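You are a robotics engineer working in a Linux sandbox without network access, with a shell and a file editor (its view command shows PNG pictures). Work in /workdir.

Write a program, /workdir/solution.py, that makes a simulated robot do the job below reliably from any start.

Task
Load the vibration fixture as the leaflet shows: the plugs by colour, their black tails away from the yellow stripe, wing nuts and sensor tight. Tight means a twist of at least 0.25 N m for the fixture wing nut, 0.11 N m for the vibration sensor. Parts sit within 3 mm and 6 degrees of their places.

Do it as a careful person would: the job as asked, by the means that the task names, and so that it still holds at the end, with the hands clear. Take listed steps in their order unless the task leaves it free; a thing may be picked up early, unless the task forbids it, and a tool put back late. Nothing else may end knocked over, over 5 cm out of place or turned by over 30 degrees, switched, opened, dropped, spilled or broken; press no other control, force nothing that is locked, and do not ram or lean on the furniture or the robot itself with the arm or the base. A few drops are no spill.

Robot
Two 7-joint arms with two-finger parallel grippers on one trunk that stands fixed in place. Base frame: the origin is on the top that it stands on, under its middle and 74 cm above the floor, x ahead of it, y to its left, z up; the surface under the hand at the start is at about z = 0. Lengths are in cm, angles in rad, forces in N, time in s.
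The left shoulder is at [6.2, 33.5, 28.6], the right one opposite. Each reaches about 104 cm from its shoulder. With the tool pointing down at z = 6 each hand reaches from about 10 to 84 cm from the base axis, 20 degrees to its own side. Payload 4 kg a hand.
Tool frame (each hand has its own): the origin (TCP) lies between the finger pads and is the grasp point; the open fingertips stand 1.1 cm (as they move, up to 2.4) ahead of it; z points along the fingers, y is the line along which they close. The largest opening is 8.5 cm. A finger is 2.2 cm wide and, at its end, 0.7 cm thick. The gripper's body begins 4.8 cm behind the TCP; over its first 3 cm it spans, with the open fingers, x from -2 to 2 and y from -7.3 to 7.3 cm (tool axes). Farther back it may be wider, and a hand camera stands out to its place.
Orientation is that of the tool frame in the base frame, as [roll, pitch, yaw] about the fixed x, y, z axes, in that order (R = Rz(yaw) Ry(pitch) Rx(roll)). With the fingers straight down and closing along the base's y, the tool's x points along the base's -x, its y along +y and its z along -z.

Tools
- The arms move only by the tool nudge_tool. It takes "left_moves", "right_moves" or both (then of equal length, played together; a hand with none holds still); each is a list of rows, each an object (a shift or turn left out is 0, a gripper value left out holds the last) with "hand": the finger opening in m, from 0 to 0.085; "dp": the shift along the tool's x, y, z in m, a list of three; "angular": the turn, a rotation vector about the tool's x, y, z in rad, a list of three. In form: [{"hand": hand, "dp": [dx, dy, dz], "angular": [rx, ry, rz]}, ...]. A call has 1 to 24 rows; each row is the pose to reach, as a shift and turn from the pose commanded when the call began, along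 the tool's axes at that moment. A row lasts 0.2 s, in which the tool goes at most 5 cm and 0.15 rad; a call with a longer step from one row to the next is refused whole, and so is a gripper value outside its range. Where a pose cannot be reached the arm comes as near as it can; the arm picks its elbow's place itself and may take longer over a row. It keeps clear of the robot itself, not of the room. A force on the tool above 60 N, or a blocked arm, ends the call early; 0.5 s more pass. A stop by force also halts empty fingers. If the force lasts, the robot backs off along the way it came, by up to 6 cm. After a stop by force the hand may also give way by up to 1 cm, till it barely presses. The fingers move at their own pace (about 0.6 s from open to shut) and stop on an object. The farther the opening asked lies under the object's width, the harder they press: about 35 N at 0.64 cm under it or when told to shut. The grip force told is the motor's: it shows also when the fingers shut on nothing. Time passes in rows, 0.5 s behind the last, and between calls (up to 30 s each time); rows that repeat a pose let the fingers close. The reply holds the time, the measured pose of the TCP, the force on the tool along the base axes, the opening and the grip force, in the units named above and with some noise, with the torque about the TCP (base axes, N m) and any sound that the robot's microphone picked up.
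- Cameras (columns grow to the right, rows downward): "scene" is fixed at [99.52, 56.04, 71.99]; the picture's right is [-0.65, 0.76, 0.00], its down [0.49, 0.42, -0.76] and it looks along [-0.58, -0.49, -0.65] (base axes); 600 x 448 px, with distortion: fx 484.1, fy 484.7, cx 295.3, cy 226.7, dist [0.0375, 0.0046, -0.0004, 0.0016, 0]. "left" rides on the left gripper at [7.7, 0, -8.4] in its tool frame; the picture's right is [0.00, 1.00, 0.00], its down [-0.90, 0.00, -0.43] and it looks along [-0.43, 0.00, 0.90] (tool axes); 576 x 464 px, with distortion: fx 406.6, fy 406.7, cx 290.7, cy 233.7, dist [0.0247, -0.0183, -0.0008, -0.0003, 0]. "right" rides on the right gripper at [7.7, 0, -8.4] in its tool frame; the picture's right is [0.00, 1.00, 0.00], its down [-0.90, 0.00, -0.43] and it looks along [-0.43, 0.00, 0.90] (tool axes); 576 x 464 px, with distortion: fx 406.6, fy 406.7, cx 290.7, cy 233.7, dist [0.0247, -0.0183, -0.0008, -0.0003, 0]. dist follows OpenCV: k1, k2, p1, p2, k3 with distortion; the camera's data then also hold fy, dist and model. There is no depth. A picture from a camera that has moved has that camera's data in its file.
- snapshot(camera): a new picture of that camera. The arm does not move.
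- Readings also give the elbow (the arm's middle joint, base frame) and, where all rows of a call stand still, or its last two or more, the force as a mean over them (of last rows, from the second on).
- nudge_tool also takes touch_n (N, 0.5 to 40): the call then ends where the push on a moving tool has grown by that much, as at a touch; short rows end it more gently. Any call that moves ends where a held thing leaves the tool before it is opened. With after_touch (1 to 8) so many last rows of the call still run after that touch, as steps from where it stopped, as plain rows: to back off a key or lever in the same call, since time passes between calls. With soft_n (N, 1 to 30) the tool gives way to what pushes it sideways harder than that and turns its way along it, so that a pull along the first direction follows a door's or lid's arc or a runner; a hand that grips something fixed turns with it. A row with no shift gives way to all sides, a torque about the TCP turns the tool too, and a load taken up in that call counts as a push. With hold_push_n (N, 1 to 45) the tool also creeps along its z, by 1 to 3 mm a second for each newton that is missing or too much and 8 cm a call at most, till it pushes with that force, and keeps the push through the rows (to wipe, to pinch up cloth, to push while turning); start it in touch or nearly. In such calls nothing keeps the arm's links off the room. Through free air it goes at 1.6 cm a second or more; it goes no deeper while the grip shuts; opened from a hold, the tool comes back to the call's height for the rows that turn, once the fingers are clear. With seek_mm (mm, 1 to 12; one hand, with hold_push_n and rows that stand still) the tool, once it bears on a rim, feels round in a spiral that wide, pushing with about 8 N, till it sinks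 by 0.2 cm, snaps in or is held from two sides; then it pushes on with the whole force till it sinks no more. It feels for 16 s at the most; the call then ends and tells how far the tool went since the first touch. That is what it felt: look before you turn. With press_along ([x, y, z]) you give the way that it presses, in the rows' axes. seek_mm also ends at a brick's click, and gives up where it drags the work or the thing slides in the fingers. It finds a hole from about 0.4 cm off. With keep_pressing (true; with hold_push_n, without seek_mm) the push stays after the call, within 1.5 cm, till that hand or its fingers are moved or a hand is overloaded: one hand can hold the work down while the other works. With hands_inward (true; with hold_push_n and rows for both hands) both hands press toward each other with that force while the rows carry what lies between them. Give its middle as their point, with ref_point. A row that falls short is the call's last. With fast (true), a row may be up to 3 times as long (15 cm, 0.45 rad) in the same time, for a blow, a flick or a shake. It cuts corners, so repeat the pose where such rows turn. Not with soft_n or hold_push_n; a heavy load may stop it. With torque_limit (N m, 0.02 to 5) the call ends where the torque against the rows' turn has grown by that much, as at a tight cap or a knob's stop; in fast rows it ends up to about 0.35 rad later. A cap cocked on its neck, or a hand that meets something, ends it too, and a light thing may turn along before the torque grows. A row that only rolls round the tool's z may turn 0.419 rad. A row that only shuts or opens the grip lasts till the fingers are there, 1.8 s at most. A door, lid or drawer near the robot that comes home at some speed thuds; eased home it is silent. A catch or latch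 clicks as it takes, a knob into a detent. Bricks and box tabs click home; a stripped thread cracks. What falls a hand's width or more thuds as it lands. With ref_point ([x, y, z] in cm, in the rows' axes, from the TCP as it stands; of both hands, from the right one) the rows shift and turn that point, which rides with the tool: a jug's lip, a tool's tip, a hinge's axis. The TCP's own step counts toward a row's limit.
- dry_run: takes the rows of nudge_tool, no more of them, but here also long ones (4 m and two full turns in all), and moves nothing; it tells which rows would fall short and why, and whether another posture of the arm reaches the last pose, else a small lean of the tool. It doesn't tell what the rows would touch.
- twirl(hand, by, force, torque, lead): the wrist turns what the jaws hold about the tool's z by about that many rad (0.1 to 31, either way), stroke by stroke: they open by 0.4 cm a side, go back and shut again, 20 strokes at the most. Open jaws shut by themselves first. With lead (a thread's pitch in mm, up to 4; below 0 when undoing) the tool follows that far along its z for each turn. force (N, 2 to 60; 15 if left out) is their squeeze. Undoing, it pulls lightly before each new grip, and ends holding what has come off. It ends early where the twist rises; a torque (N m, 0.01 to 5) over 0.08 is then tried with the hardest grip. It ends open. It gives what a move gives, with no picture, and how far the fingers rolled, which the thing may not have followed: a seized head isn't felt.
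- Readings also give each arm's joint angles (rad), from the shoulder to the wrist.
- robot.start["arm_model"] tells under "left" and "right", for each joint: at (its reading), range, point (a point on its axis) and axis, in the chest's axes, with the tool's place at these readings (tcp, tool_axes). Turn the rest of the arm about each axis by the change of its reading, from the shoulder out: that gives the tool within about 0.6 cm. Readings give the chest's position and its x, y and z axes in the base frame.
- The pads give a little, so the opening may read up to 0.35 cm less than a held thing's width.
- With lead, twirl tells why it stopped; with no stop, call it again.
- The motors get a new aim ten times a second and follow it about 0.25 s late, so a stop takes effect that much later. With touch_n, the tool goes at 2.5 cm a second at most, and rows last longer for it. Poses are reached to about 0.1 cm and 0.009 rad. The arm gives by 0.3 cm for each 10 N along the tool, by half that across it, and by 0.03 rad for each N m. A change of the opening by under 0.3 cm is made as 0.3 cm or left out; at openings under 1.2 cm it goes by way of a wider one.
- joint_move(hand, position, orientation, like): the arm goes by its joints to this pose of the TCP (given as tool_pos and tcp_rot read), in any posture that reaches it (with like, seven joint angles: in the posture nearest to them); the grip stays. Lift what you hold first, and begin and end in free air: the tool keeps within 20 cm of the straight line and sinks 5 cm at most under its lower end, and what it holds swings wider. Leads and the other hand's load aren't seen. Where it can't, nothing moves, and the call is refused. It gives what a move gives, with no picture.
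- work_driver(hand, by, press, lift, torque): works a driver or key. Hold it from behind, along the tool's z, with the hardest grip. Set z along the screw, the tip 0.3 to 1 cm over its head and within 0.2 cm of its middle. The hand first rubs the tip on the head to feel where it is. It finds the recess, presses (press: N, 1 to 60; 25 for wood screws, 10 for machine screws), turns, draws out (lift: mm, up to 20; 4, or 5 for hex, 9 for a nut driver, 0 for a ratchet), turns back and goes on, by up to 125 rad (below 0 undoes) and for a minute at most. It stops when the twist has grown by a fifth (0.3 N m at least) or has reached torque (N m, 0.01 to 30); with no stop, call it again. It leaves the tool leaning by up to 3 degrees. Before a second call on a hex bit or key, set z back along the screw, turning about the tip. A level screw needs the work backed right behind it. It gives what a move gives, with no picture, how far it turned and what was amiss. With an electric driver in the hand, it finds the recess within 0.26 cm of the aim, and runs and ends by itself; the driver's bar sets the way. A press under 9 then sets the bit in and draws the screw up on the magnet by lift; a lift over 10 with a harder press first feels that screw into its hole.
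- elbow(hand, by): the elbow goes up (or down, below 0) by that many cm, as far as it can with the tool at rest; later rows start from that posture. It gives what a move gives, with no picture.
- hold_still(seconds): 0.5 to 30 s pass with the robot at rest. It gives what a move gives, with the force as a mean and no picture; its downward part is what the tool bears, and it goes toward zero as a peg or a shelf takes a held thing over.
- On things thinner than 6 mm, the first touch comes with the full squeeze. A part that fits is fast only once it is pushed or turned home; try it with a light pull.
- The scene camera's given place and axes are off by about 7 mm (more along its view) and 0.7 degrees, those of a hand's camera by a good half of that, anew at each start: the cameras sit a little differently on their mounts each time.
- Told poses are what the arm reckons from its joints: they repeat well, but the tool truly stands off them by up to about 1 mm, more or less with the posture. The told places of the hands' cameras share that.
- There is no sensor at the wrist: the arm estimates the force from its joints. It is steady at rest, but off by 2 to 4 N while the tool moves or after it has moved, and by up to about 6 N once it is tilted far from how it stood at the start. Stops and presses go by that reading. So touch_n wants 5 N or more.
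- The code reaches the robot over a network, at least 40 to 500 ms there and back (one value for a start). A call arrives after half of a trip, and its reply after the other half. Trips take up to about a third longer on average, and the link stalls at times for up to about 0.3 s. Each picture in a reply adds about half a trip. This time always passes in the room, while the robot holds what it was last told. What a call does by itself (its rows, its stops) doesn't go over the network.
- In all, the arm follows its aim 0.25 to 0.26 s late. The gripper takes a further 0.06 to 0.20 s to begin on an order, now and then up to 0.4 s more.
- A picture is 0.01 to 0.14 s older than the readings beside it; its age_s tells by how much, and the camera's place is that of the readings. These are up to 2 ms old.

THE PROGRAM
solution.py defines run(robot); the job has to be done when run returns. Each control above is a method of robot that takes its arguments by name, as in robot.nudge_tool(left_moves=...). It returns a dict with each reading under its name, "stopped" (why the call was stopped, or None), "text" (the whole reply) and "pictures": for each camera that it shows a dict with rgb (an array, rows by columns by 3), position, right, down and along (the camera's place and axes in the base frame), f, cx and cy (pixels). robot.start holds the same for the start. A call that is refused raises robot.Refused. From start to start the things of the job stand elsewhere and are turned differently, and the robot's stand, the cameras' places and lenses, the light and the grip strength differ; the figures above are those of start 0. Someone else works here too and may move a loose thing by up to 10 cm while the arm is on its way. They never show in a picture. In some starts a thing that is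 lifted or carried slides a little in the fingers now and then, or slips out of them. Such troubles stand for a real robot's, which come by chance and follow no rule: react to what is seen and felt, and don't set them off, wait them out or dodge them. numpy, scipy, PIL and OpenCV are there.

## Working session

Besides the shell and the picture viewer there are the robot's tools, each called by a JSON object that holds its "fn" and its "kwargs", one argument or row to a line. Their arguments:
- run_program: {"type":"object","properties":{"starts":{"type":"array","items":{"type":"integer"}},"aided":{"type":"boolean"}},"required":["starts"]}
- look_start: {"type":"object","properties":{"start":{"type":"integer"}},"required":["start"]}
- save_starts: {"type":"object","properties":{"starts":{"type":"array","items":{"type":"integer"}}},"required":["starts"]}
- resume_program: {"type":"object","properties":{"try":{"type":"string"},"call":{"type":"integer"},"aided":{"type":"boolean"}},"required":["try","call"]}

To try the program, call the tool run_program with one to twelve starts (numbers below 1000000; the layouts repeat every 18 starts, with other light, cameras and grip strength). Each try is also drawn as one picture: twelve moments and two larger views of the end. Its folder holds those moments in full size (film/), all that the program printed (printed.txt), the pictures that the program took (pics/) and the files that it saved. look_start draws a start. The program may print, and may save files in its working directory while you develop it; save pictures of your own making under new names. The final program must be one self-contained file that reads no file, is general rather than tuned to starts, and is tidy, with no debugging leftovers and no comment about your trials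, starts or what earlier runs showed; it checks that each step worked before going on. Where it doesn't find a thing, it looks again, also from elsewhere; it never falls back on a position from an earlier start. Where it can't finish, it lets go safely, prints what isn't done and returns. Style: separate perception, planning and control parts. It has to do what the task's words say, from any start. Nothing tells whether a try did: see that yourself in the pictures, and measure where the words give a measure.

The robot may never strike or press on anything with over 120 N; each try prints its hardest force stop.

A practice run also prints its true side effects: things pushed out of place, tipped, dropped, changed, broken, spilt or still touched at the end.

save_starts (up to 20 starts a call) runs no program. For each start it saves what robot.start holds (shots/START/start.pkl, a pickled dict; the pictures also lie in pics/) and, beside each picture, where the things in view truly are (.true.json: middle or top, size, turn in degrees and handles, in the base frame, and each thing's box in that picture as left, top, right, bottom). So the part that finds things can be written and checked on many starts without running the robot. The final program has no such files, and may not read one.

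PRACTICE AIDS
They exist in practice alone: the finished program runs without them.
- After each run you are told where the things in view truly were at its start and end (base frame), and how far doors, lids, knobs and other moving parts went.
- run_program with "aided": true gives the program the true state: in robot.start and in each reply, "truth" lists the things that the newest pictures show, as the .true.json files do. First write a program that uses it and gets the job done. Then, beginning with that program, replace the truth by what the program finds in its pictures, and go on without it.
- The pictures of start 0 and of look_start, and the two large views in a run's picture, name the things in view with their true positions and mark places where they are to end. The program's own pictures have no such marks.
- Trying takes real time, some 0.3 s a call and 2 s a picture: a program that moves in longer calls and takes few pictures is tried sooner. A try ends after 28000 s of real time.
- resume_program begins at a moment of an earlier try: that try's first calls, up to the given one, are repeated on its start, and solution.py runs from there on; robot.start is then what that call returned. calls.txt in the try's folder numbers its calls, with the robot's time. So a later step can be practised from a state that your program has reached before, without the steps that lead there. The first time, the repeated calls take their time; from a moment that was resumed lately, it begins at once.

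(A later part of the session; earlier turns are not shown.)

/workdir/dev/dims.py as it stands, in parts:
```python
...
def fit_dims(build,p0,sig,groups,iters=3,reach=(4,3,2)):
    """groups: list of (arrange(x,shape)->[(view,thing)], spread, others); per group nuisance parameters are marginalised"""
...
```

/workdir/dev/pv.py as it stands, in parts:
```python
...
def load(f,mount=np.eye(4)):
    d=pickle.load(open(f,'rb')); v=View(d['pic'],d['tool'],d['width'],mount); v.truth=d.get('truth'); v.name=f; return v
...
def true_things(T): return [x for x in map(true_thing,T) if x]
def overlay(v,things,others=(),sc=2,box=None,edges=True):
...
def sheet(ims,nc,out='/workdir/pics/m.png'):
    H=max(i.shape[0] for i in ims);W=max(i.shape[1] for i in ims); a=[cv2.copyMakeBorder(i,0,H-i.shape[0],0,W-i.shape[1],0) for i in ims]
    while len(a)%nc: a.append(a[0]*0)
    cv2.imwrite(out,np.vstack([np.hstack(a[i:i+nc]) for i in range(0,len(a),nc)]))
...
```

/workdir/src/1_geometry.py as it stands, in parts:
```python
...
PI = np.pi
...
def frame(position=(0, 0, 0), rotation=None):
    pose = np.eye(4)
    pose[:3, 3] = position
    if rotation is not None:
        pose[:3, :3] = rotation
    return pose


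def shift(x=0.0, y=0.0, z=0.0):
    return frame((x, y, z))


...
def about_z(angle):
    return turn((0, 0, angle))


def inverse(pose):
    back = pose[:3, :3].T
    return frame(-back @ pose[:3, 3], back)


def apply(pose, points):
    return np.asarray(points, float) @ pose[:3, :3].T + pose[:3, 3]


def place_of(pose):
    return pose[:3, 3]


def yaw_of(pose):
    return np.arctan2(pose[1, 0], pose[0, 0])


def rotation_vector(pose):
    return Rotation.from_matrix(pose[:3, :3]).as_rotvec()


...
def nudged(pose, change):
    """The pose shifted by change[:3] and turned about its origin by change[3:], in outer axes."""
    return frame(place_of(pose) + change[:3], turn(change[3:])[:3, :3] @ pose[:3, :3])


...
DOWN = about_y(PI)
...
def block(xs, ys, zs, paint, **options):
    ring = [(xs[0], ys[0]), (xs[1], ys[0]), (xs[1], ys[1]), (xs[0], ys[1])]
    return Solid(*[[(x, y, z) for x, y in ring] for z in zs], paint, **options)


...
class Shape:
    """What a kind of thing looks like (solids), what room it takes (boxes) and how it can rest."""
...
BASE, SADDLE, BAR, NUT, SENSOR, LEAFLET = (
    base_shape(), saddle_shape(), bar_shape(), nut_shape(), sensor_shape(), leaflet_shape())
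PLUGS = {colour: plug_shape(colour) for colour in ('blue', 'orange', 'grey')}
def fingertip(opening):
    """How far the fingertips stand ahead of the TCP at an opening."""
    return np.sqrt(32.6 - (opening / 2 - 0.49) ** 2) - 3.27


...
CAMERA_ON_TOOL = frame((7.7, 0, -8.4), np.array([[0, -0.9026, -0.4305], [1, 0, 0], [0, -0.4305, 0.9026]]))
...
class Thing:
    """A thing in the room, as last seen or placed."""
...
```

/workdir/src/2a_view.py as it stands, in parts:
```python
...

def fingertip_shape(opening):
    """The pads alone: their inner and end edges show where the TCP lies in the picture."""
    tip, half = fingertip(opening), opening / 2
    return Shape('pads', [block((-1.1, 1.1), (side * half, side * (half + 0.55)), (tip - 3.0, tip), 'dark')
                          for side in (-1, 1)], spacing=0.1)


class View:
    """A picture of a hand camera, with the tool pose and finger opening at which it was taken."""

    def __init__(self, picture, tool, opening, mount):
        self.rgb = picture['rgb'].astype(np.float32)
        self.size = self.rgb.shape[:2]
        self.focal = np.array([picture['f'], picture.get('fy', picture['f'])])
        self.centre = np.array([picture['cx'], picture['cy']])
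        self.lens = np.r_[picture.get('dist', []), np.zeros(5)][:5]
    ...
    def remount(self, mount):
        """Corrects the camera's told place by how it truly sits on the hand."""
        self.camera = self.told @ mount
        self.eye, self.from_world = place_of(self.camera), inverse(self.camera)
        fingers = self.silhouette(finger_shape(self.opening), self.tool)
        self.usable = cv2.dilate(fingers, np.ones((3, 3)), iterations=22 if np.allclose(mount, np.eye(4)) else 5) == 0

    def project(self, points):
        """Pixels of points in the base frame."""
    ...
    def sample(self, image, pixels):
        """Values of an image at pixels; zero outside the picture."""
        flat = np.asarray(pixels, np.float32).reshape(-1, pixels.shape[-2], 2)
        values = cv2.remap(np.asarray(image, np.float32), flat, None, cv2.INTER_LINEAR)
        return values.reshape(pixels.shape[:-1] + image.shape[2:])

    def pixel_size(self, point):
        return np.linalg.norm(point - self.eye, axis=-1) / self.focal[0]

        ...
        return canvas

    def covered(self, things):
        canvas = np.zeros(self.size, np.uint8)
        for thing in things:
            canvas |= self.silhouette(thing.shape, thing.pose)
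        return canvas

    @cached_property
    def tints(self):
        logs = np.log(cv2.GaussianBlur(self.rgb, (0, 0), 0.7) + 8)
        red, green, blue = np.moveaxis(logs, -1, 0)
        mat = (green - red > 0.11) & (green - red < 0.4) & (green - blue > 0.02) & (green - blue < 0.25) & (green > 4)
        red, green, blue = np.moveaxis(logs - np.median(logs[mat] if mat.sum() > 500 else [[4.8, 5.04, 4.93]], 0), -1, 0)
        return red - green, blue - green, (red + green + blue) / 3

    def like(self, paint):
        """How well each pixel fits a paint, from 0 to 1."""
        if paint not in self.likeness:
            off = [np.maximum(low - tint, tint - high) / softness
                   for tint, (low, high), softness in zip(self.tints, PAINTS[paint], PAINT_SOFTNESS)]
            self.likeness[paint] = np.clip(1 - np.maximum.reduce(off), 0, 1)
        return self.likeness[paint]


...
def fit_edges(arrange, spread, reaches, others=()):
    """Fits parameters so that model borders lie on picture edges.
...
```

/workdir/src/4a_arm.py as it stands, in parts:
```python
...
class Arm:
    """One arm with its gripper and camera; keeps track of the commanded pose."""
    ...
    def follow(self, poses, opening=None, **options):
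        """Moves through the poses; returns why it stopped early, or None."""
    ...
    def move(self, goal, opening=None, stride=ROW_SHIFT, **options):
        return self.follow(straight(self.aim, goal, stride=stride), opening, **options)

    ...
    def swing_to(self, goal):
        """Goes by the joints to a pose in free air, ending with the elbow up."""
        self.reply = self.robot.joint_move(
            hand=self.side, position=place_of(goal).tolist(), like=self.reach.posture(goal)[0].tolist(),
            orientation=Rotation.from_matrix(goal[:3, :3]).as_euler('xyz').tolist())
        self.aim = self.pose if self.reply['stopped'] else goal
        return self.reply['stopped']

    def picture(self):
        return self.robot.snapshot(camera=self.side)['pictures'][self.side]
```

```bash
cd /workdir; cat > dev/dim_pad.py <<'EOF'
exec(open('/workdir/dev/dims.py').read())
PAINTS['pad']=((0.12,0.32),(0.03,0.22),(-0.65,0.3))
M=pickle.load(open('dev/mounts3.pkl','rb')); ims=[]
def build(p):
    x,y0,y1,z0,z1=p
    return Shape('pad',[block((x-.01,x),(y0,y1),(z0,z1),'pad'),],spacing=.11)
G=[]; names=[]
def pads(v,S,x): 
    return [(v,Thing(S,v.tool@shift(*x[:3])@frame(rotation=np.diag([1,s,1]))@shift(0,v.opening/2+x[3],fingertip(v.opening)))) for s in (1,-1)]
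VV={}
for (k,side),(mount,pose) in M.items():
    V=[load(f,mount) for f in sorted(glob.glob(f'runs/020_start{k}/{side}_cal?.pkl'))]; VV[k,side]=V
    for v in V: v.usable[:]=True
    G.append((lambda x,S,V=V:[a for i,v in enumerate(V) for a in pads(v,S,np.r_[x[:3],x[3+i]])],[.03]*3+[.02]*len(V),()))
p,X=fit_dims(build,[1.1,.2,.75,-3.74,0],[.02,.1,.1,.1,.1],G,reach=(4,3,2,2))
S=build(p)
for key,V in VV.items():
    out=[]
    for v in V:
        y,s=fit_edges(lambda y:pads(v,S,y),[.3,.3,.001,.2],(5,3,2)); out.append([y[0],y[1],y[3]])
    print(key,np.array(out).T.round(2).tolist())
sheet([overlay(v,[t for _,t in pads(v,S,np.zeros(4))],sc=1.35) for v in VV[5,'left'][:4]],2)
EOF
python dev/dim_pad.py
```

```text
[ 1.071  0.175  0.695 -3.771 -0.091] sup 0.32 mad 0.94
[ 1.062  0.148  0.657 -3.801 -0.18 ] sup 0.5 mad 0.478
[ 1.076  0.131  0.635 -3.829 -0.251] sup 0.65 mad 0.215
[ 1.081  0.128  0.631 -3.837 -0.293] sup 0.67 mad 0.204
sd [0.011 0.004 0.004 0.012 0.018]
(0, 'left') [[0.06, -0.05, -0.03, -0.03, -0.07, -0.04], [0.09, 0.09, 0.05, 0.0, 0.07, 0.07], [0.02, 0.04, 0.03, 0.04, -0.06, 0.05]]
(1, 'left') [[0.01, -0.08, -0.07, -0.08, -0.04, 0.01], [0.03, -0.02, 0.04, -0.04, -0.02, -0.02], [-0.01, 0.03, 0.04, 0.04, -0.06, 0.0]]
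(2, 'left') [[0.03, 0.03, 0.06, 0.06, -0.06, -0.02], [0.0, -0.07, -0.01, -0.06, -0.06, -0.1], [-0.04, 0.0, 0.02, 0.02, -0.06, 0.02]]
(3, 'left') [[0.0, 0.05, -0.04, 0.01, -0.05, -0.03], [0.02, -0.05, -0.04, -0.09, -0.07, -0.04], [0.05, -0.0, 0.04, 0.04, -0.05, 0.05]]
(4, 'left') [[0.01, -0.0, -0.06, -0.04, -0.14, -0.02], [0.02, -0.06, -0.03, -0.08, -0.06, -0.05], [-0.0, 0.02, -0.01, 0.05, -0.05, 0.03]]
(5, 'left') [[0.01, -0.02, -0.03, -0.04, -0.03, -0.01], [-0.08, -0.03, -0.01, -0.04, -0.12, -0.02], [0.05, 0.06, 0.05, 0.05, -0.05, 0.07]]
(9, 'left') [[0.06, 0.07, 0.0, 0.02, -0.1, -0.01], [0.02, -0.04, 0.02, -0.08, -0.04, -0.02], [0.03, 0.02, 0.05, 0.04, 0.03, -0.05]]
(11, 'left') [[-0.03, -0.0, -0.02, 0.06, -0.01, 0.07], [0.06, -0.07, 0.0, -0.06, -0.01, -0.02], [0.06, 0.06, 0.05, 0.04, -0.06, 0.01]]
(12, 'left') [[0.03, -0.01, -0.1, -0.09, -0.03, -0.05], [0.05, 0.01, 0.01, 0.01, -0.01, 0.05], [-0.01, 0.02, 0.03, 0.04, -0.06, 0.06]]
(14, 'left') [[-0.14, -0.11, -0.15, -0.08, -0.14, -0.14], [0.06, 0.03, 0.1, 0.08, 0.02, 0.04], [0.0, 0.04, 0.06, 0.03, -0.05, 0.05]]
(15, 'left') [[-0.03, 0.08, -0.03, 0.07, 0.07, 0.05], [0.03, -0.03, -0.02, -0.03, -0.03, -0.04], [0.05, -0.02, 0.05, 0.03, -0.06, 0.0]]
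(16, 'left') [[-0.0, -0.02, -0.12, -0.08, -0.05, -0.01], [-0.08, 0.03, -0.02, 0.05, -0.02, 0.02], [0.01, 0.03, 0.04, 0.05, -0.05, 0.04]]
(11, 'right') [[-0.0, -0.07, -0.09, -0.08, -0.01, -0.05], [-0.05, 0.05, -0.03, -0.02, 0.04, 0.1], [0.05, 0.06, 0.03, 0.04, -0.06, 0.06]]
(14, 'right') [[0.09, -0.04, -0.05, -0.07, -0.11, -0.04], [-0.0, -0.07, -0.04, -0.12, -0.05, -0.02], [0.05, 0.04, -0.01, 0.04, -0.05, 0.05]]
(15, 'right') [[0.03, -0.07, -0.03, -0.12, -0.02, 0.04], [-0.06, 0.06, -0.07, 0.01, 0.03, -0.04], [0.0, 0.05, 0.01, 0.03, -0.06, -0.01]]
```

View /workdir/pics/m.png

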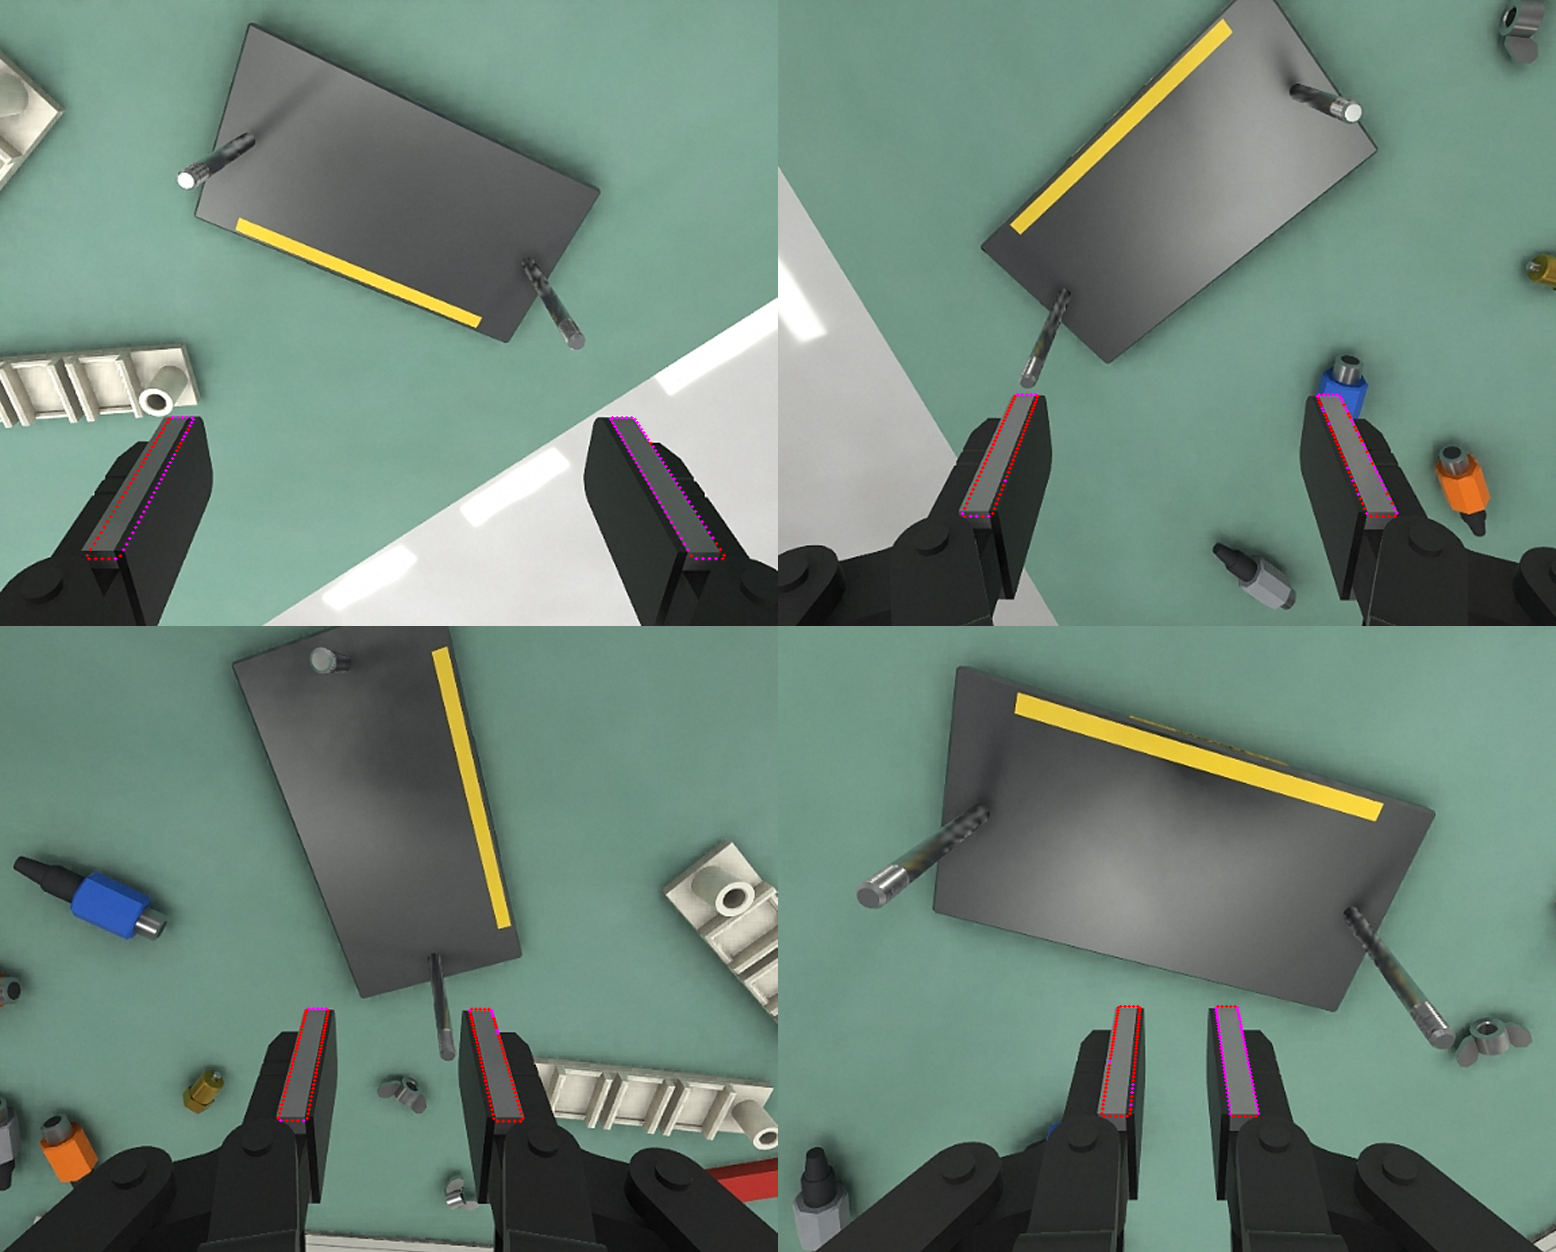

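```bash
cd /workdir; cat > /tmp/a.py <<'EOF'
exec(open('/workdir/dev/pv.py').read())
for k in (0,14):
  for f in sorted(glob.glob(f'runs/020_start{k}/left_*.pkl')):
    v=load(f); d=inverse(v.tool)@v.told@inverse(CAMERA_ON_TOOL); print(os.path.basename(f),place_of(d),rotation_vector(d)*1000, v.opening)
for k in (0,3,7):
  s=pickle.load(open(f'shots/{k}/start.pkl','rb'))
  class R: start=s
  for side in ('left','right'):
    a=Arm(R,side); v=View(s['pictures'][side],a.pose,8.5,np.eye(4)); d=inverse(v.tool)@v.told@inverse(CAMERA_ON_TOOL); print(k,side,place_of(d),rotation_vector(d)*1000)
EOF
python /tmp/a.py; cat runs/020_start0/calls.txt | sed -n 8,16p
```

```text
left_cal0.pkl [0.022 0.032 0.002] [ 1.702  0.802 -1.772] 8.53
left_cal1.pkl [-0.068  0.033  0.009] [-0.976  1.208 -3.869] 6.03
left_cal2.pkl [-0.024 -0.01   0.006] [ 0.285 -1.127 -0.026] 3.04
left_cal3.pkl [-0.049 -0.054  0.014] [-1.16  -0.128 -1.264] 1.51
left_cal4.pkl [-0.063  0.025  0.042] [-1.703 -0.331 -4.301] 0.0
left_cal5.pkl [-0.043  0.01  -0.006] [ 0.739  0.461 -2.563] 4.63
left_near0.pkl [-0.054  0.023  0.006] [-1.304  0.851 -0.932] 4.63
left_near1.pkl [-0.068  0.001 -0.007] [-0.903 -0.886 -0.798] 4.63
left_near2.pkl [-0.083  0.001  0.013] [-1.767 -0.57  -0.441] 4.63
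left_near3.pkl [-0.062 -0.004 -0.032] [-0.733 -0.21  -0.872] 4.63
left_survey0.pkl [-0.036  0.012 -0.036] [-1.117 -0.082 -0.805] 8.53
left_survey1.pkl [-0.045  0.027 -0.026] [ 0.169  0.868 -1.619] 8.53
left_survey2.pkl [-0.038  0.047 -0.02 ] [-0.99   1.462 -1.316] 8.53
left_cal0.pkl [-0.067 -0.02  -0.021] [ 2.584  0.493 -1.018] 8.53
left_cal1.pkl [ 0.008 -0.048  0.002] [-0.275  1.603  2.821] 6.05
left_cal2.pkl [ 0.017  0.027 -0.03 ] [-0.034 -0.961  0.157] 3.03
left_cal3.pkl [ 0.002  0.002 -0.058] [-1.071  0.195  0.273] 1.53
left_cal4.pkl [ 0.01  -0.053  0.025] [-2.532  0.013 -0.176] 0.0
left_cal5.pkl [-0.029 -0.036  0.025] [-1.491  2.051  1.835] 4.62
left_near0.pkl [-0.022  0.022 -0.049] [-1.15   1.352  3.599] 4.62
left_near1.pkl [ 0.012  0.004 -0.052] [-2.06   2.982  1.26 ] 4.62
left_survey0.pkl [-0.012 -0.006  0.001] [-2.314 -0.255  1.409] 8.53
left_survey1.pkl [0.078 0.072 0.002] [-1.08  -3.52   0.223] 8.53
left_survey2.pkl [ 0.026 -0.006  0.   ] [-1.451  1.424  0.14 ] 8.53
0 left [-0.002  0.007  0.029] [ 0.636 -0.18  -0.592]
0 right [-0.04   0.086 -0.06 ] [ 1.165  0.    -0.581]
3 left [ 0.017  0.027 -0.012] [-1.373 -0.314 -0.423]
3 right [-0.045  0.071 -0.034] [-1.309 -0.58  -1.058]
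7 left [0.025 0.036 0.004] [-0.666  1.745  0.728]
7 right [-0.049  0.028 -0.059] [0.156 2.132 0.942]
8 25.5 s snapshot
9 27.8 s nudge_tool
10 27.9 s snapshot
11 31.7 s nudge_tool
12 31.8 s snapshot
13 35.5 s nudge_tool
14 35.6 s snapshot
15 39.2 s nudge_tool
16 39.3 s snapshot
```

```bash
cd /workdir; cat > dev/t9.py <<'EOF'
def run(robot):
    np.set_printoptions(precision=3,suppress=True,linewidth=200); log=open('log.txt','w')
    a=Arm(robot,'left'); g=shift(45,15,25)@about_z(PI-.4)@DOWN; a.swing_to(g)
    def rep(tag):
        out=[]
        for k in range(4):
            d=inverse(a.aim)@a.pose; out.append(np.r_[place_of(d),rotation_vector(d)[2]*10]); a.reply=robot.hold_still(seconds=.5)
        p=a.picture(); c=frame(p['position'],Rotation.from_matrix(np.c_[p['right'],p['down'],p['along']]).as_matrix())@inverse(CAMERA_ON_TOOL); d=inverse(a.aim)@c
        print(tag,*out,'cam',np.r_[place_of(d),rotation_vector(d)[2]*10],file=log)
    rep('swing')
    for d in [(5,0,0),(0,5,0),(0,0,3),(0,0,.5),(.05,0,0),(.05,0,0),(0,.05,0),(0,.05,0),(0,0,0),(0,0,0),(0,0,.2),(0,0,.2)]:
        a.move(a.aim@shift(*d)); rep(d)
    for k in range(3):
        a.follow([a.aim@shift(z=1)]*5); rep('rep')
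EOF
cat src/1_geometry.py src/3a_reach.py src/4a_arm.py dev/t9.py > solution.py
```

```text
(no output)
```

{"fn": "run_program", "kwargs": {
  "starts": [0],
  "aided": true
}}

```text
start 0: the program ran to its end; ended at 96 s after 96 calls; force stops 0; side effects: none; picture: runs/021_start0/film.png
truly, at the start (base frame, cm): fixture base middle [44.9, 12.6, 5.7], turned 3.0 degrees; plug saddle middle [68.0, 8.5, 1.8], turned -174.0 degrees; blue field plug middle [24.3, 7.6, 1.4], turned -169.0 degrees; orange field plug middle [17.7, 7.7, 1.4], turned 173.0 degrees; grey field plug middle [5.1, 10.7, 1.4], turned -65.0 degrees; plug saddle middle [65.0, 28.5, 1.8], turned 10.0 degrees; grey field plug middle [20.1, -6.2, 1.4], turned 179.0 degrees; blue field plug middle [9.8, -2.2, 1.4], turned 7.0 degrees; orange field plug middle [27.6, -6.8, 1.4], turned -169.0 degrees; clamp bar middle [66.5, -9.2, 1.0], turned -9.0 degrees; fixture wing nut middle [41.5, 2.2, 0.9], turned 146.0 degrees; fixture wing nut middle [48.3, -6.2, 0.9], turned -21.0 degrees; vibration sensor middle [33.2, -4.1, 0.9], turned -84.0 degrees; leaflet middle [50.8, -26.5, 13.3], turned 180.0 degrees; patch chart middle [37.0, -50.1, 13.3], turned 0.0 degrees
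truly, at the end (base frame, cm): fixture base middle [44.9, 12.6, 5.7], turned 3.0 degrees; plug saddle middle [68.0, 8.5, 1.8], turned -174.0 degrees; blue field plug middle [24.3, 7.6, 1.4], turned -169.0 degrees; orange field plug middle [17.7, 7.7, 1.4], turned 173.0 degrees; grey field plug middle [5.1, 10.7, 1.4], turned -65.0 degrees; plug saddle middle [65.0, 28.5, 1.8], turned 10.0 degrees; grey field plug middle [20.1, -6.2, 1.4], turned 179.0 degrees; blue field plug middle [9.8, -2.2, 1.4], turned 7.0 degrees; orange field plug middle [27.6, -6.8, 1.4], turned -169.0 degrees; clamp bar middle [66.5, -9.2, 1.0], turned -9.0 degrees; fixture wing nut middle [41.5, 2.2, 0.9], turned 146.0 degrees; fixture wing nut middle [48.3, -6.2, 0.9], turned -21.0 degrees; vibration sensor middle [33.2, -4.1, 0.9], turned -84.0 degrees; leaflet middle [50.8, -26.5, 13.3], turned 180.0 degrees; patch chart middle [37.0, -50.1, 13.3], turned 0.0 degrees
```

```bash
cd /workdir; cat runs/021_start0/log.txt
```

```text
swing [-0.017 -0.015  0.01   0.03 ] [-0.017 -0.015 -0.01   0.03 ] [-0.017 -0.015  0.     0.03 ] [-0.017 -0.015 -0.01   0.03 ] cam [-0.087  0.033 -0.009  0.012]
(5, 0, 0) [-0.01  -0.036 -0.04   0.01 ] [-0.032 -0.037 -0.02   0.03 ] [-0.032 -0.037 -0.02   0.03 ] [-0.023 -0.041 -0.02   0.03 ] cam [-0.077  0.019 -0.01   0.012]
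(0, 5, 0) [ 0.011  0.047 -0.03   0.01 ] [ 0.018  0.012 -0.02   0.03 ] [ 0.018  0.012 -0.02   0.03 ] [ 0.018  0.012 -0.02   0.03 ] cam [-0.051  0.046 -0.023  0.014]
(0, 0, 3) [-0.018  0.005  0.05   0.01 ] [-0.012 -0.008 -0.02   0.03 ] [-0.012 -0.008 -0.01   0.03 ] [-0.012 -0.008 -0.01   0.03 ] cam [-0.085  0.008 -0.01   0.013]
(0, 0, 0.5) [ 0.01  -0.007  0.     0.03 ] [-0.003 -0.012 -0.01   0.03 ] [-0.003 -0.012 -0.01   0.03 ] [-0.003 -0.012 -0.01   0.03 ] cam [-0.065  0.031 -0.001  0.016]
(0.05, 0, 0) [-0.044 -0.016 -0.01   0.03 ] [-0.044 -0.016 -0.01   0.03 ] [-0.049 -0.003 -0.01   0.03 ] [-0.053 -0.012 -0.01   0.03 ] cam [-0.115  0.031 -0.     0.015]
(0.05, 0, 0) [-0.022  0.051  0.02   0.03 ] [-0.013  0.047  0.01   0.03 ] [-0.013  0.047  0.01   0.03 ] [-0.013  0.047  0.01   0.03 ] cam [-0.055  0.06  -0.01   0.011]
(0, 0.05, 0) [-0.013 -0.003  0.01   0.03 ] [-0.013 -0.003  0.01   0.03 ] [-0.013 -0.003  0.01   0.03 ] [-0.013 -0.003  0.01   0.03 ] cam [-0.055  0.011 -0.011  0.011]
(0, 0.05, 0) [-0.013 -0.053  0.01   0.03 ] [-0.013 -0.053  0.01   0.03 ] [-0.013 -0.053  0.01   0.03 ] [-0.013 -0.053  0.01   0.03 ] cam [-0.055 -0.039 -0.011  0.01 ]
(0, 0, 0) [-0.013 -0.053  0.01   0.03 ] [-0.013 -0.053  0.01   0.03 ] [-0.013 -0.053  0.01   0.03 ] [-0.013 -0.053  0.01   0.03 ] cam [-0.055 -0.039 -0.01   0.01 ]
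(0, 0, 0) [-0.013 -0.053  0.01   0.03 ] [-0.013 -0.053  0.01   0.03 ] [-0.013 -0.053  0.01   0.03 ] [-0.013 -0.053  0.01   0.03 ] cam [-0.055 -0.039 -0.01   0.011]
(0, 0, 0.2) [-0.022 -0.049  0.02   0.03 ] [-0.022 -0.049 -0.02   0.03 ] [-0.022 -0.049 -0.01   0.03 ] [-0.022 -0.049 -0.01   0.03 ] cam [-0.078 -0.043 -0.001  0.013]
(0, 0, 0.2) [-0.03  -0.067  0.04   0.03 ] [-0.03  -0.067  0.01   0.03 ] [-0.03  -0.067  0.01   0.03 ] [-0.03  -0.067  0.01   0.03 ] cam [-0.072 -0.052 -0.031  0.011]
rep [-0.008  0.01  -0.01   0.03 ] [-0.008  0.01   0.     0.03 ] [-0.008  0.01   0.     0.03 ] [-0.008  0.01   0.     0.03 ] cam [-0.04   0.022  0.01   0.012]
rep [ 0.029 -0.005 -0.04   0.03 ] [ 0.029 -0.005 -0.03   0.03 ] [ 0.029 -0.005 -0.03   0.03 ] [ 0.029 -0.005 -0.03   0.03 ] cam [-0.016  0.002 -0.039  0.01 ]
rep [-0.024 -0.026 -0.02   0.03 ] [-0.024 -0.026 -0.01   0.03 ] [-0.027 -0.036 -0.01   0.03 ] [-0.024 -0.026 -0.01   0.03 ] cam [-0.054 -0.031 -0.033  0.016]
```

```bash
cd /workdir; python - <<'EOF'
s=open('src/2a_view.py').read()
a=s.index("def fingertip_shape"); b=s.index("class View:")
s=s[:a]+s[b:]
open('src/2a_view.py','w').write(s)
EOF
cat > src/2b_find.py <<'EOF'
def paint_map(shape, pose, eye, draw, size):
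    """Number of the nearest solid's paint at each pixel (0: none), and the list of paints."""
    paints = sorted({solid.paint for solid in shape.solids})
    canvas = np.zeros(size, np.uint8)
    for solid in sorted(shape.solids, key=lambda solid: (
            solid.mark, -np.linalg.norm(apply(pose, solid.corners) - eye, axis=1).min())):
        draw(canvas, solid, pose, 1 + paints.index(solid.paint))
    return canvas, paints


def stencil(canvas, paints, ring_width):
    """Weights for each paint's pixels (together 1), and for a ring of pixels around them."""
    masks = {paint: canvas == number for number, paint in enumerate(paints, 1) if paint != 'hole'}
    roots = {paint: np.sqrt(mask.sum()) for paint, mask in masks.items() if mask.any()}
    weights = {paint: masks[paint] / np.float32(root * sum(roots.values())) for paint, root in roots.items()}
    ring = (cv2.distanceTransform((canvas == 0).astype(np.uint8), cv2.DIST_L2, 3) <= ring_width) & (canvas == 0)
    return weights, ring / np.float32(max(ring.sum(), 1))


def evidence(view, paints, others):
    """Per paint where a new thing could show it, and where something other than mat is unaccounted for."""
    parts = view.covered([other for other in others if other.shape is not BASE]) > 0
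    plate = view.covered([other for other in others if other.shape is BASE]) > 0
    free = view.usable & ~parts
    inside = {paint: view.like(paint) * free for paint in paints}
    unexplained = (1 - view.like('mat')) * free
    if plate.any():
        plate = cv2.dilate(plate.astype(np.uint8), np.ones((5, 5))) > 0
        for paint in {'metal', 'grey', 'dark', 'brass'} & set(paints):
            inside[paint] = np.where(plate, inside[paint] * view.stands_out, inside[paint])
        unexplained = np.where(plate, view.stands_out * free, unexplained)
    return inside, unexplained


def rate(view, thing, seen):
    """How well a thing at its pose explains the picture: near 1 if well, and if it is in full view."""
    weights, ring = stencil(*paint_map(thing.shape, thing.pose, view.eye, view.draw, view.size),
                            max(2.0, 0.35 / view.pixel_size(thing.middle)))
    inside, unexplained = seen
    shown = view.sample(np.ones(view.size), view.project(apply(thing.pose, thing.shape.corners))[None]).mean()
    return shown * (sum((weights[paint] * inside[paint]).sum() for paint in weights) - 0.7 * (ring * unexplained).sum())


def propose(view, shape, rest, seen, centre, radius, floor, count):
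    """Likely poses of a resting shape near a spot: its image, turned step by step, is slid over the picture."""
    height = floor + apply(shape.rests[rest], shape.middle)[2]
    cell = max(shape.radius / 22, 1.5 * view.pixel_size(np.r_[centre[:2], height]))
    half, span = int((shape.radius + 1) / cell), int((radius + shape.radius) / cell)
    steps = np.arange(-span, span + 1) * cell
    grid = np.stack(np.broadcast_arrays(centre[0] + steps, centre[1] + steps[:, None], height), -1)
    pixels = view.project(grid)
    inside, unexplained = {paint: view.sample(image, pixels) for paint, image in seen[0].items()}, view.sample(seen[1], pixels)
    sight = view.eye - grid[span, span]

    def draw(canvas, solid, pose, value):
        corners = apply(pose, solid.corners) + (0, 0, floor - height)
        flat = (corners - sight * corners[:, 2:] / sight[2])[:, :2] / cell + half
        cv2.fillConvexPoly(canvas, cv2.convexHull(np.round(16 * flat).astype(np.int32)), value, shift=4)

    yaws = np.arange(0, shape.period, 0.1 if shape.radius > 8 else 0.2)
    best, best_yaw = np.full(grid.shape[:2], -1.0), np.zeros(grid.shape[:2])
    for yaw in yaws:
        weights, ring = stencil(*paint_map(shape, about_z(yaw) @ shape.rests[rest], sight, draw, (2 * half + 1,) * 2),
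                                max(1.5, 0.5 / cell))
        layers = [(inside[paint], weights[paint]) for paint in weights] + [(unexplained, -0.7 * ring)]
        scores = sum(cv2.filter2D(image, -1, kernel, borderType=cv2.BORDER_CONSTANT) for image, kernel in layers)
        best_yaw[scores > best], best = yaw, np.maximum(best, scores)
    best[np.hypot(steps, steps[:, None]) > radius] = -1
    found = []
    while len(found) < count and best.max() > 0.2:
        at = np.unravel_index(best.argmax(), best.shape)
        found.append(Thing(shape, shift(*grid[at][:2], floor) @ about_z(best_yaw[at]) @ shape.rests[rest], rest, best[at]))
        best[np.linalg.norm(grid - grid[at], axis=2) < min(shape.radius, 3.0)] = -1
    return found


def refine(views, thing, others, slack=0.5, lift=0.0, tilt=0.0):
    """Fits a thing's pose to the pictures' edges; lift and tilt say how far it may leave its level."""
    middle = frame(thing.middle)

    def moved(change):
        return Thing(thing.shape, nudged(middle, change) @ inverse(middle) @ thing.pose, thing.rest, thing.score)

    reach = np.clip(slack / min(view.pixel_size(thing.middle) for view in views), 3, 18)
    spread = np.maximum([2 * slack, 2 * slack, lift, tilt, tilt, 0.3], 1e-4)
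    change, support = fit_edges(lambda change: [(view, moved(change)) for view in views], spread,
                                (reach, max(reach / 2, 3), max(reach / 4, 2.5), 2), others)
    return moved(change), support


def find(view, shape, others, centre, radius, rests=None, floors=(0.0,), count=1):
    """The best-fitting things of a shape near a spot in one picture, best first."""
    seen = evidence(view, {solid.paint for solid in shape.solids}, others)
    found = []
    for rest, floor in itertools.product(rests or shape.rests, floors):
        for guess in propose(view, shape, rest, seen, centre, radius, floor, count):
            thing, support = refine([view], guess, others, 0.5 if shape.radius > 4 else 0.25)
            thing.score = rate(view, thing, seen) * (0.75 + 0.25 * support)
            found.append(thing)
    return sorted(found, key=lambda thing: -thing.score)


def ground_point(view):
    """Where the middle of the picture meets the table."""
    return view.eye - view.camera[:3, 2] * view.eye[2] / view.camera[2, 2]


class Ground:
    """A map of the table top: how mat-like and how white each cell has looked."""
    CELL, CORNER, SIZE = 0.5, np.array([-15.0, -85.0]), (340, 260)

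    def __init__(self):
        rows, columns = np.indices(self.SIZE)
        self.points = np.dstack([self.CORNER[0] + columns * self.CELL, self.CORNER[1] + rows * self.CELL, 0 * rows])
        self.mat, self.white = np.zeros(self.SIZE, np.float32), np.zeros(self.SIZE, np.float32)

    def add(self, view):
        pixels = view.project(self.points)
        self.mat = np.maximum(self.mat, view.sample(cv2.erode(view.like('mat'), np.ones((3, 3))) * view.usable, pixels))
        self.white = np.maximum(self.white, view.sample(view.like('white') * view.usable, pixels))

    def add_footprint(self, thing):
        """A part stands on the mat, so the ground under it is mat too."""
        flat = (apply(thing.pose, thing.shape.corners)[:, :2] - self.CORNER) / self.CELL
        hull = cv2.convexHull(np.round(flat).astype(np.int32))
        cv2.fillConvexPoly(self.mat, hull, 1.0)
        cv2.polylines(self.mat, [hull], True, 1.0, 7)

    def room(self, points):
        """Distance from each point to the nearest cell that isn't known to be mat."""
        mat = cv2.morphologyEx((self.mat > 0.5).astype(np.uint8), cv2.MORPH_CLOSE, np.ones((3, 3)))
        cells = ((np.asarray(points)[None, :, :2] - self.CORNER) / self.CELL).astype(np.float32)
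        return cv2.remap(cv2.distanceTransform(mat, cv2.DIST_L2, 3), cells, None, cv2.INTER_NEAREST)[0] * self.CELL

    def boards(self):
        """Poses at which a long white foot edge, with mat before it and at both ends, suggests a leaning board."""
        white = np.where(self.mat > 0.5, -1, self.white).astype(np.float32)
        mat = np.where(self.mat > 0.5, 1, -self.white).astype(np.float32)
        steps = np.arange(-52, 53) * self.CELL
        best, best_yaw = np.zeros(self.SIZE), np.zeros(self.SIZE)
        for yaw in np.arange(0, 2 * PI, 0.05):
            along = abs(steps * np.cos(yaw) + steps[:, None] * np.sin(yaw))
            back = steps[:, None] * np.cos(yaw) - steps * np.sin(yaw)
            board, front = (along < 21) & (back > 0) & (back < 3), (along < 21) & (back < 0) & (back > -2)
            ends = (along > 21) & (along < 24) & (back > 0) & (back < 3)
            scores = (cv2.filter2D(white, -1, 0.45 * board / board.sum())
                      + cv2.filter2D(mat, -1, 0.3 * front / front.sum() + 0.25 * ends / ends.sum()))
            best_yaw[scores > best], best = yaw, np.maximum(best, scores)
        found = []
        while best.max() > 0.6 and len(found) < 3:
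            at = np.unravel_index(best.argmax(), best.shape)
            found.append(Thing(LEAFLET, frame(self.points[at]) @ about_z(best_yaw[at]), score=best[at]))
            best[np.linalg.norm(self.points - self.points[at], axis=2) < 30] = 0
        return found


def calibrate(views, base, others):
    """Finds how the camera sits on the hand from several pictures of the base; gives the mount and the fit's support."""
    mount, support = inverse(views[0].told) @ views[0].camera, 0.0
    for reaches in ((18, 10, 5), (3, 2, 2)):
        def correction(values):
            return nudged(np.eye(4), values[:6])

        def base_pose(values):
            return nudged(base.pose, np.r_[values[6:8], 0, 0, 0, values[8]])

        def arrange(values):
            undo, pose = inverse(correction(values)), base_pose(values)
            return [(view, Thing(BASE, frame(wobble) @ view.camera @ undo @ view.from_world @ pose))
                    for view, wobble in zip(views, values[9:].reshape(-1, 3))]

        values, support = fit_edges(arrange, [0.5] * 3 + [0.01] * 3 + [1, 1, 0.1] + [0.03] * 3 * len(views), reaches, others)
        mount, base.pose = mount @ correction(values), base_pose(values)
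        for view in views:
            view.remount(mount)
    return mount, support


EOF
python - <<'EOF'
s=open('/workdir/src/2a_view.py').read()
s=s.replace('''    def like(self, paint):''','''    @cached_property
    def stands_out(self):
        """How much each pixel's brightness differs from its wider surroundings, from 0 to 1."""
        level = np.clip(128 + 80 * self.tints[2], 0, 255).astype(np.uint8)
        contrast = cv2.absdiff(level, cv2.medianBlur(level, 61)).astype(np.float32)
        return cv2.morphologyEx(np.clip((contrast - 5) / 10, 0, 1), cv2.MORPH_CLOSE, np.ones((5, 5)))

    def like(self, paint):''')
open('/workdir/src/2a_view.py','w').write(s)
EOF
cat > dev/surv1.py <<'EOF'
exec(open('/workdir/dev/pv.py').read())
for k in map(int,sys.argv[1:]):
    V=[load(f) for f in sorted(glob.glob(f'runs/020_start{k}/*_survey?.pkl'))]; t0=time.time()
    T=true_things(list({(t['name'],tuple(t['centre'])):t for v in V for t in v.truth}.values()))
    g=Ground()
    for v in V: g.add(v)
    B=g.boards(); L=[t for t in T if t.shape is LEAFLET][0]
    print(k,'boards',[(round(b.score,2),place_of(inverse(L.pose)@b.pose)[:2].round(1).tolist(),round(np.degrees(yaw_of(inverse(L.pose)@b.pose)))) for b in B],round(time.time()-t0,1))
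    line=''
    for S in [BASE,SADDLE,BAR,*PLUGS.values(),SENSOR,NUT]:
        F=[f for v in V for f in find(v,S,[t for t in T if t.shape is not S and S is NUT or t.shape is BASE and S is not BASE],ground_point(v),38,[r for r in S.rests if r in('level','upright')],count=3)]
        good=[max([f.score for f in F if np.linalg.norm(f.middle-t.middle)<1.5],default=0) for t in T if t.shape is S]
        bad=max([f.score for f in F if all(np.linalg.norm(f.middle-t.middle)>1.5 for t in T if t.shape is S)],default=0)
        line+=f' {S.name[:5]} {np.round(good,2).tolist()}/{bad:.2f}'
    print('  ',line,round(time.time()-t0,1))
EOF
(python dev/surv1.py 0 1 2 3 4 5 > /tmp/o1 2>&1 & python dev/surv1.py 9 11 12 14 15 16 > /tmp/o2 2>&1; wait; cat /tmp/o1 /tmp/o2)
```

```text
0 boards [(np.float64(0.9), [0.3, 0.1], 0)] 1.0
    base [0.56]/0.46 saddl [0.8, 0.0]/0.72 bar [0.47]/0.35 blue  [0.61, 0.61]/0.30 orang [0.53, 0.57]/0.30 grey  [0.68, 0.75]/0.49 senso [0.69]/0.39 wing  [0.82, 0.8]/0.49 35.8
1 boards [(np.float64(0.85), [-1.0, -0.2], -1)] 1.0
    base [0.76]/0.52 saddl [0.82, 0.78]/0.59 bar [0.39]/0.31 blue  [0.58, 0.62]/0.40 orang [0.53, 0.54]/0.30 grey  [0.68, 0.72]/0.49 senso [0.67]/0.36 wing  [0.83, 0.87]/0.48 36.2
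2 boards [(np.float64(0.83), [1.4, 0.0], 0), (np.float64(0.61), [-17.6, -26.4], -174)] 1.1
    base [0.38]/0.54 saddl [0.81, 0.79]/0.56 bar [0.47]/0.40 blue  [0.63, 0.67]/0.46 orang [0.59, 0.63]/0.38 grey  [0.75, 0.79]/0.52 senso [0.69]/0.35 wing  [0.88, 0.86]/0.56 37.6
3 boards [(np.float64(0.88), [-0.1, 0.2], -1), (np.float64(0.61), [-9.6, -57.6], 179)] 1.0
    base [0.59]/0.52 saddl [0.39, 0.81]/0.58 bar [0.46]/0.31 blue  [0.6, 0.61]/0.36 orang [0.58, 0.55]/0.36 grey  [0.71, 0.77]/0.49 senso [0.69]/0.33 wing  [0.89, 0.9]/0.52 34.1
4 boards [(np.float64(0.87), [0.0, 0.2], 0)] 1.0
    base [0.79]/0.39 saddl [0.76, 0.76]/0.54 bar [0.42]/0.35 blue  [0.67, 0.65]/0.34 orang [0.55, 0.61]/0.34 grey  [0.76, 0.77]/0.52 senso [0.7]/0.36 wing  [0.83, 0.8]/0.56 34.5
5 boards [(np.float64(0.86), [0.1, -0.1], -1)] 1.0
    base [0.42]/0.21 saddl [0.88, 0.83]/0.63 bar [0.46]/0.35 blue  [0.67, 0.67]/0.42 orang [0.62, 0.53]/0.33 grey  [0.73, 0.75]/0.53 senso [0.73]/0.29 wing  [0.86, 0.81]/0.52 34.1
9 boards [(np.float64(0.9), [0.5, -0.0], 0), (np.float64(0.62), [-23.9, -58.4], -178)] 1.1
    base [0.37]/0.52 saddl [0.74, 0.72]/0.51 bar [0.45]/0.35 blue  [0.6, 0.62]/0.37 orang [0.53, 0.52]/0.35 grey  [0.72, 0.75]/0.49 senso [0.65]/0.29 wing  [0.82, 0.85]/0.50 35.5
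11 boards [(np.float64(0.82), [-0.2, -0.4], -2), (np.float64(0.66), [-25.6, -22.5], 178)] 1.0
    base [0.85]/0.33 saddl [0.68, 0.72]/0.55 bar [0.46]/0.38 blue  [0.66, 0.61]/0.40 orang [0.53, 0.58]/0.37 grey  [0.0, 0.78]/0.41 senso [0.69]/0.26 wing  [0.85, 0.73]/0.49 36.2
12 boards [(np.float64(0.88), [0.1, -0.1], 0)] 1.0
    base [0.77]/0.51 saddl [0.76, 0.79]/0.73 bar [0.43]/0.31 blue  [0.58, 0.64]/0.37 orang [0.55, 0.56]/0.37 grey  [0.77, 0.78]/0.50 senso [0.69]/0.32 wing  [0.87, 0.84]/0.54 35.3
14 boards [(np.float64(0.95), [-0.2, 0.5], -1)] 1.1
    base [0.64]/0.54 saddl [0.84, 0.84]/0.60 bar [0.5]/0.40 blue  [0.61, 0.62]/0.35 orang [0.59, 0.62]/0.37 grey  [0.68, 0.75]/0.49 senso [0.69]/0.26 wing  [0.84, 0.61]/0.51 34.8
15 boards [(np.float64(0.8), [-1.5, 20.2], -178)] 1.0
    base [0.6]/0.25 saddl [0.7, 0.0]/0.56 bar [0.31]/0.28 blue  [0.64, 0.64]/0.39 orang [0.63, 0.57]/0.36 grey  [0.68, 0.75]/0.46 senso [0.69]/0.36 wing  [0.83, 0.9]/0.49 34.4
16 boards [(np.float64(0.95), [1.0, 20.2], -180), (np.float64(0.63), [-7.5, -17.8], 161)] 1.0
    base [0.44]/0.30 saddl [0.71, 0.77]/0.54 bar [0.46]/0.34 blue  [0.67, 0.67]/0.41 orang [0.57, 0.59]/0.35 grey  [0.75, 0.75]/0.70 senso [0.68]/0.37 wing  [0.82, 0.8]/0.50 34.1
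```

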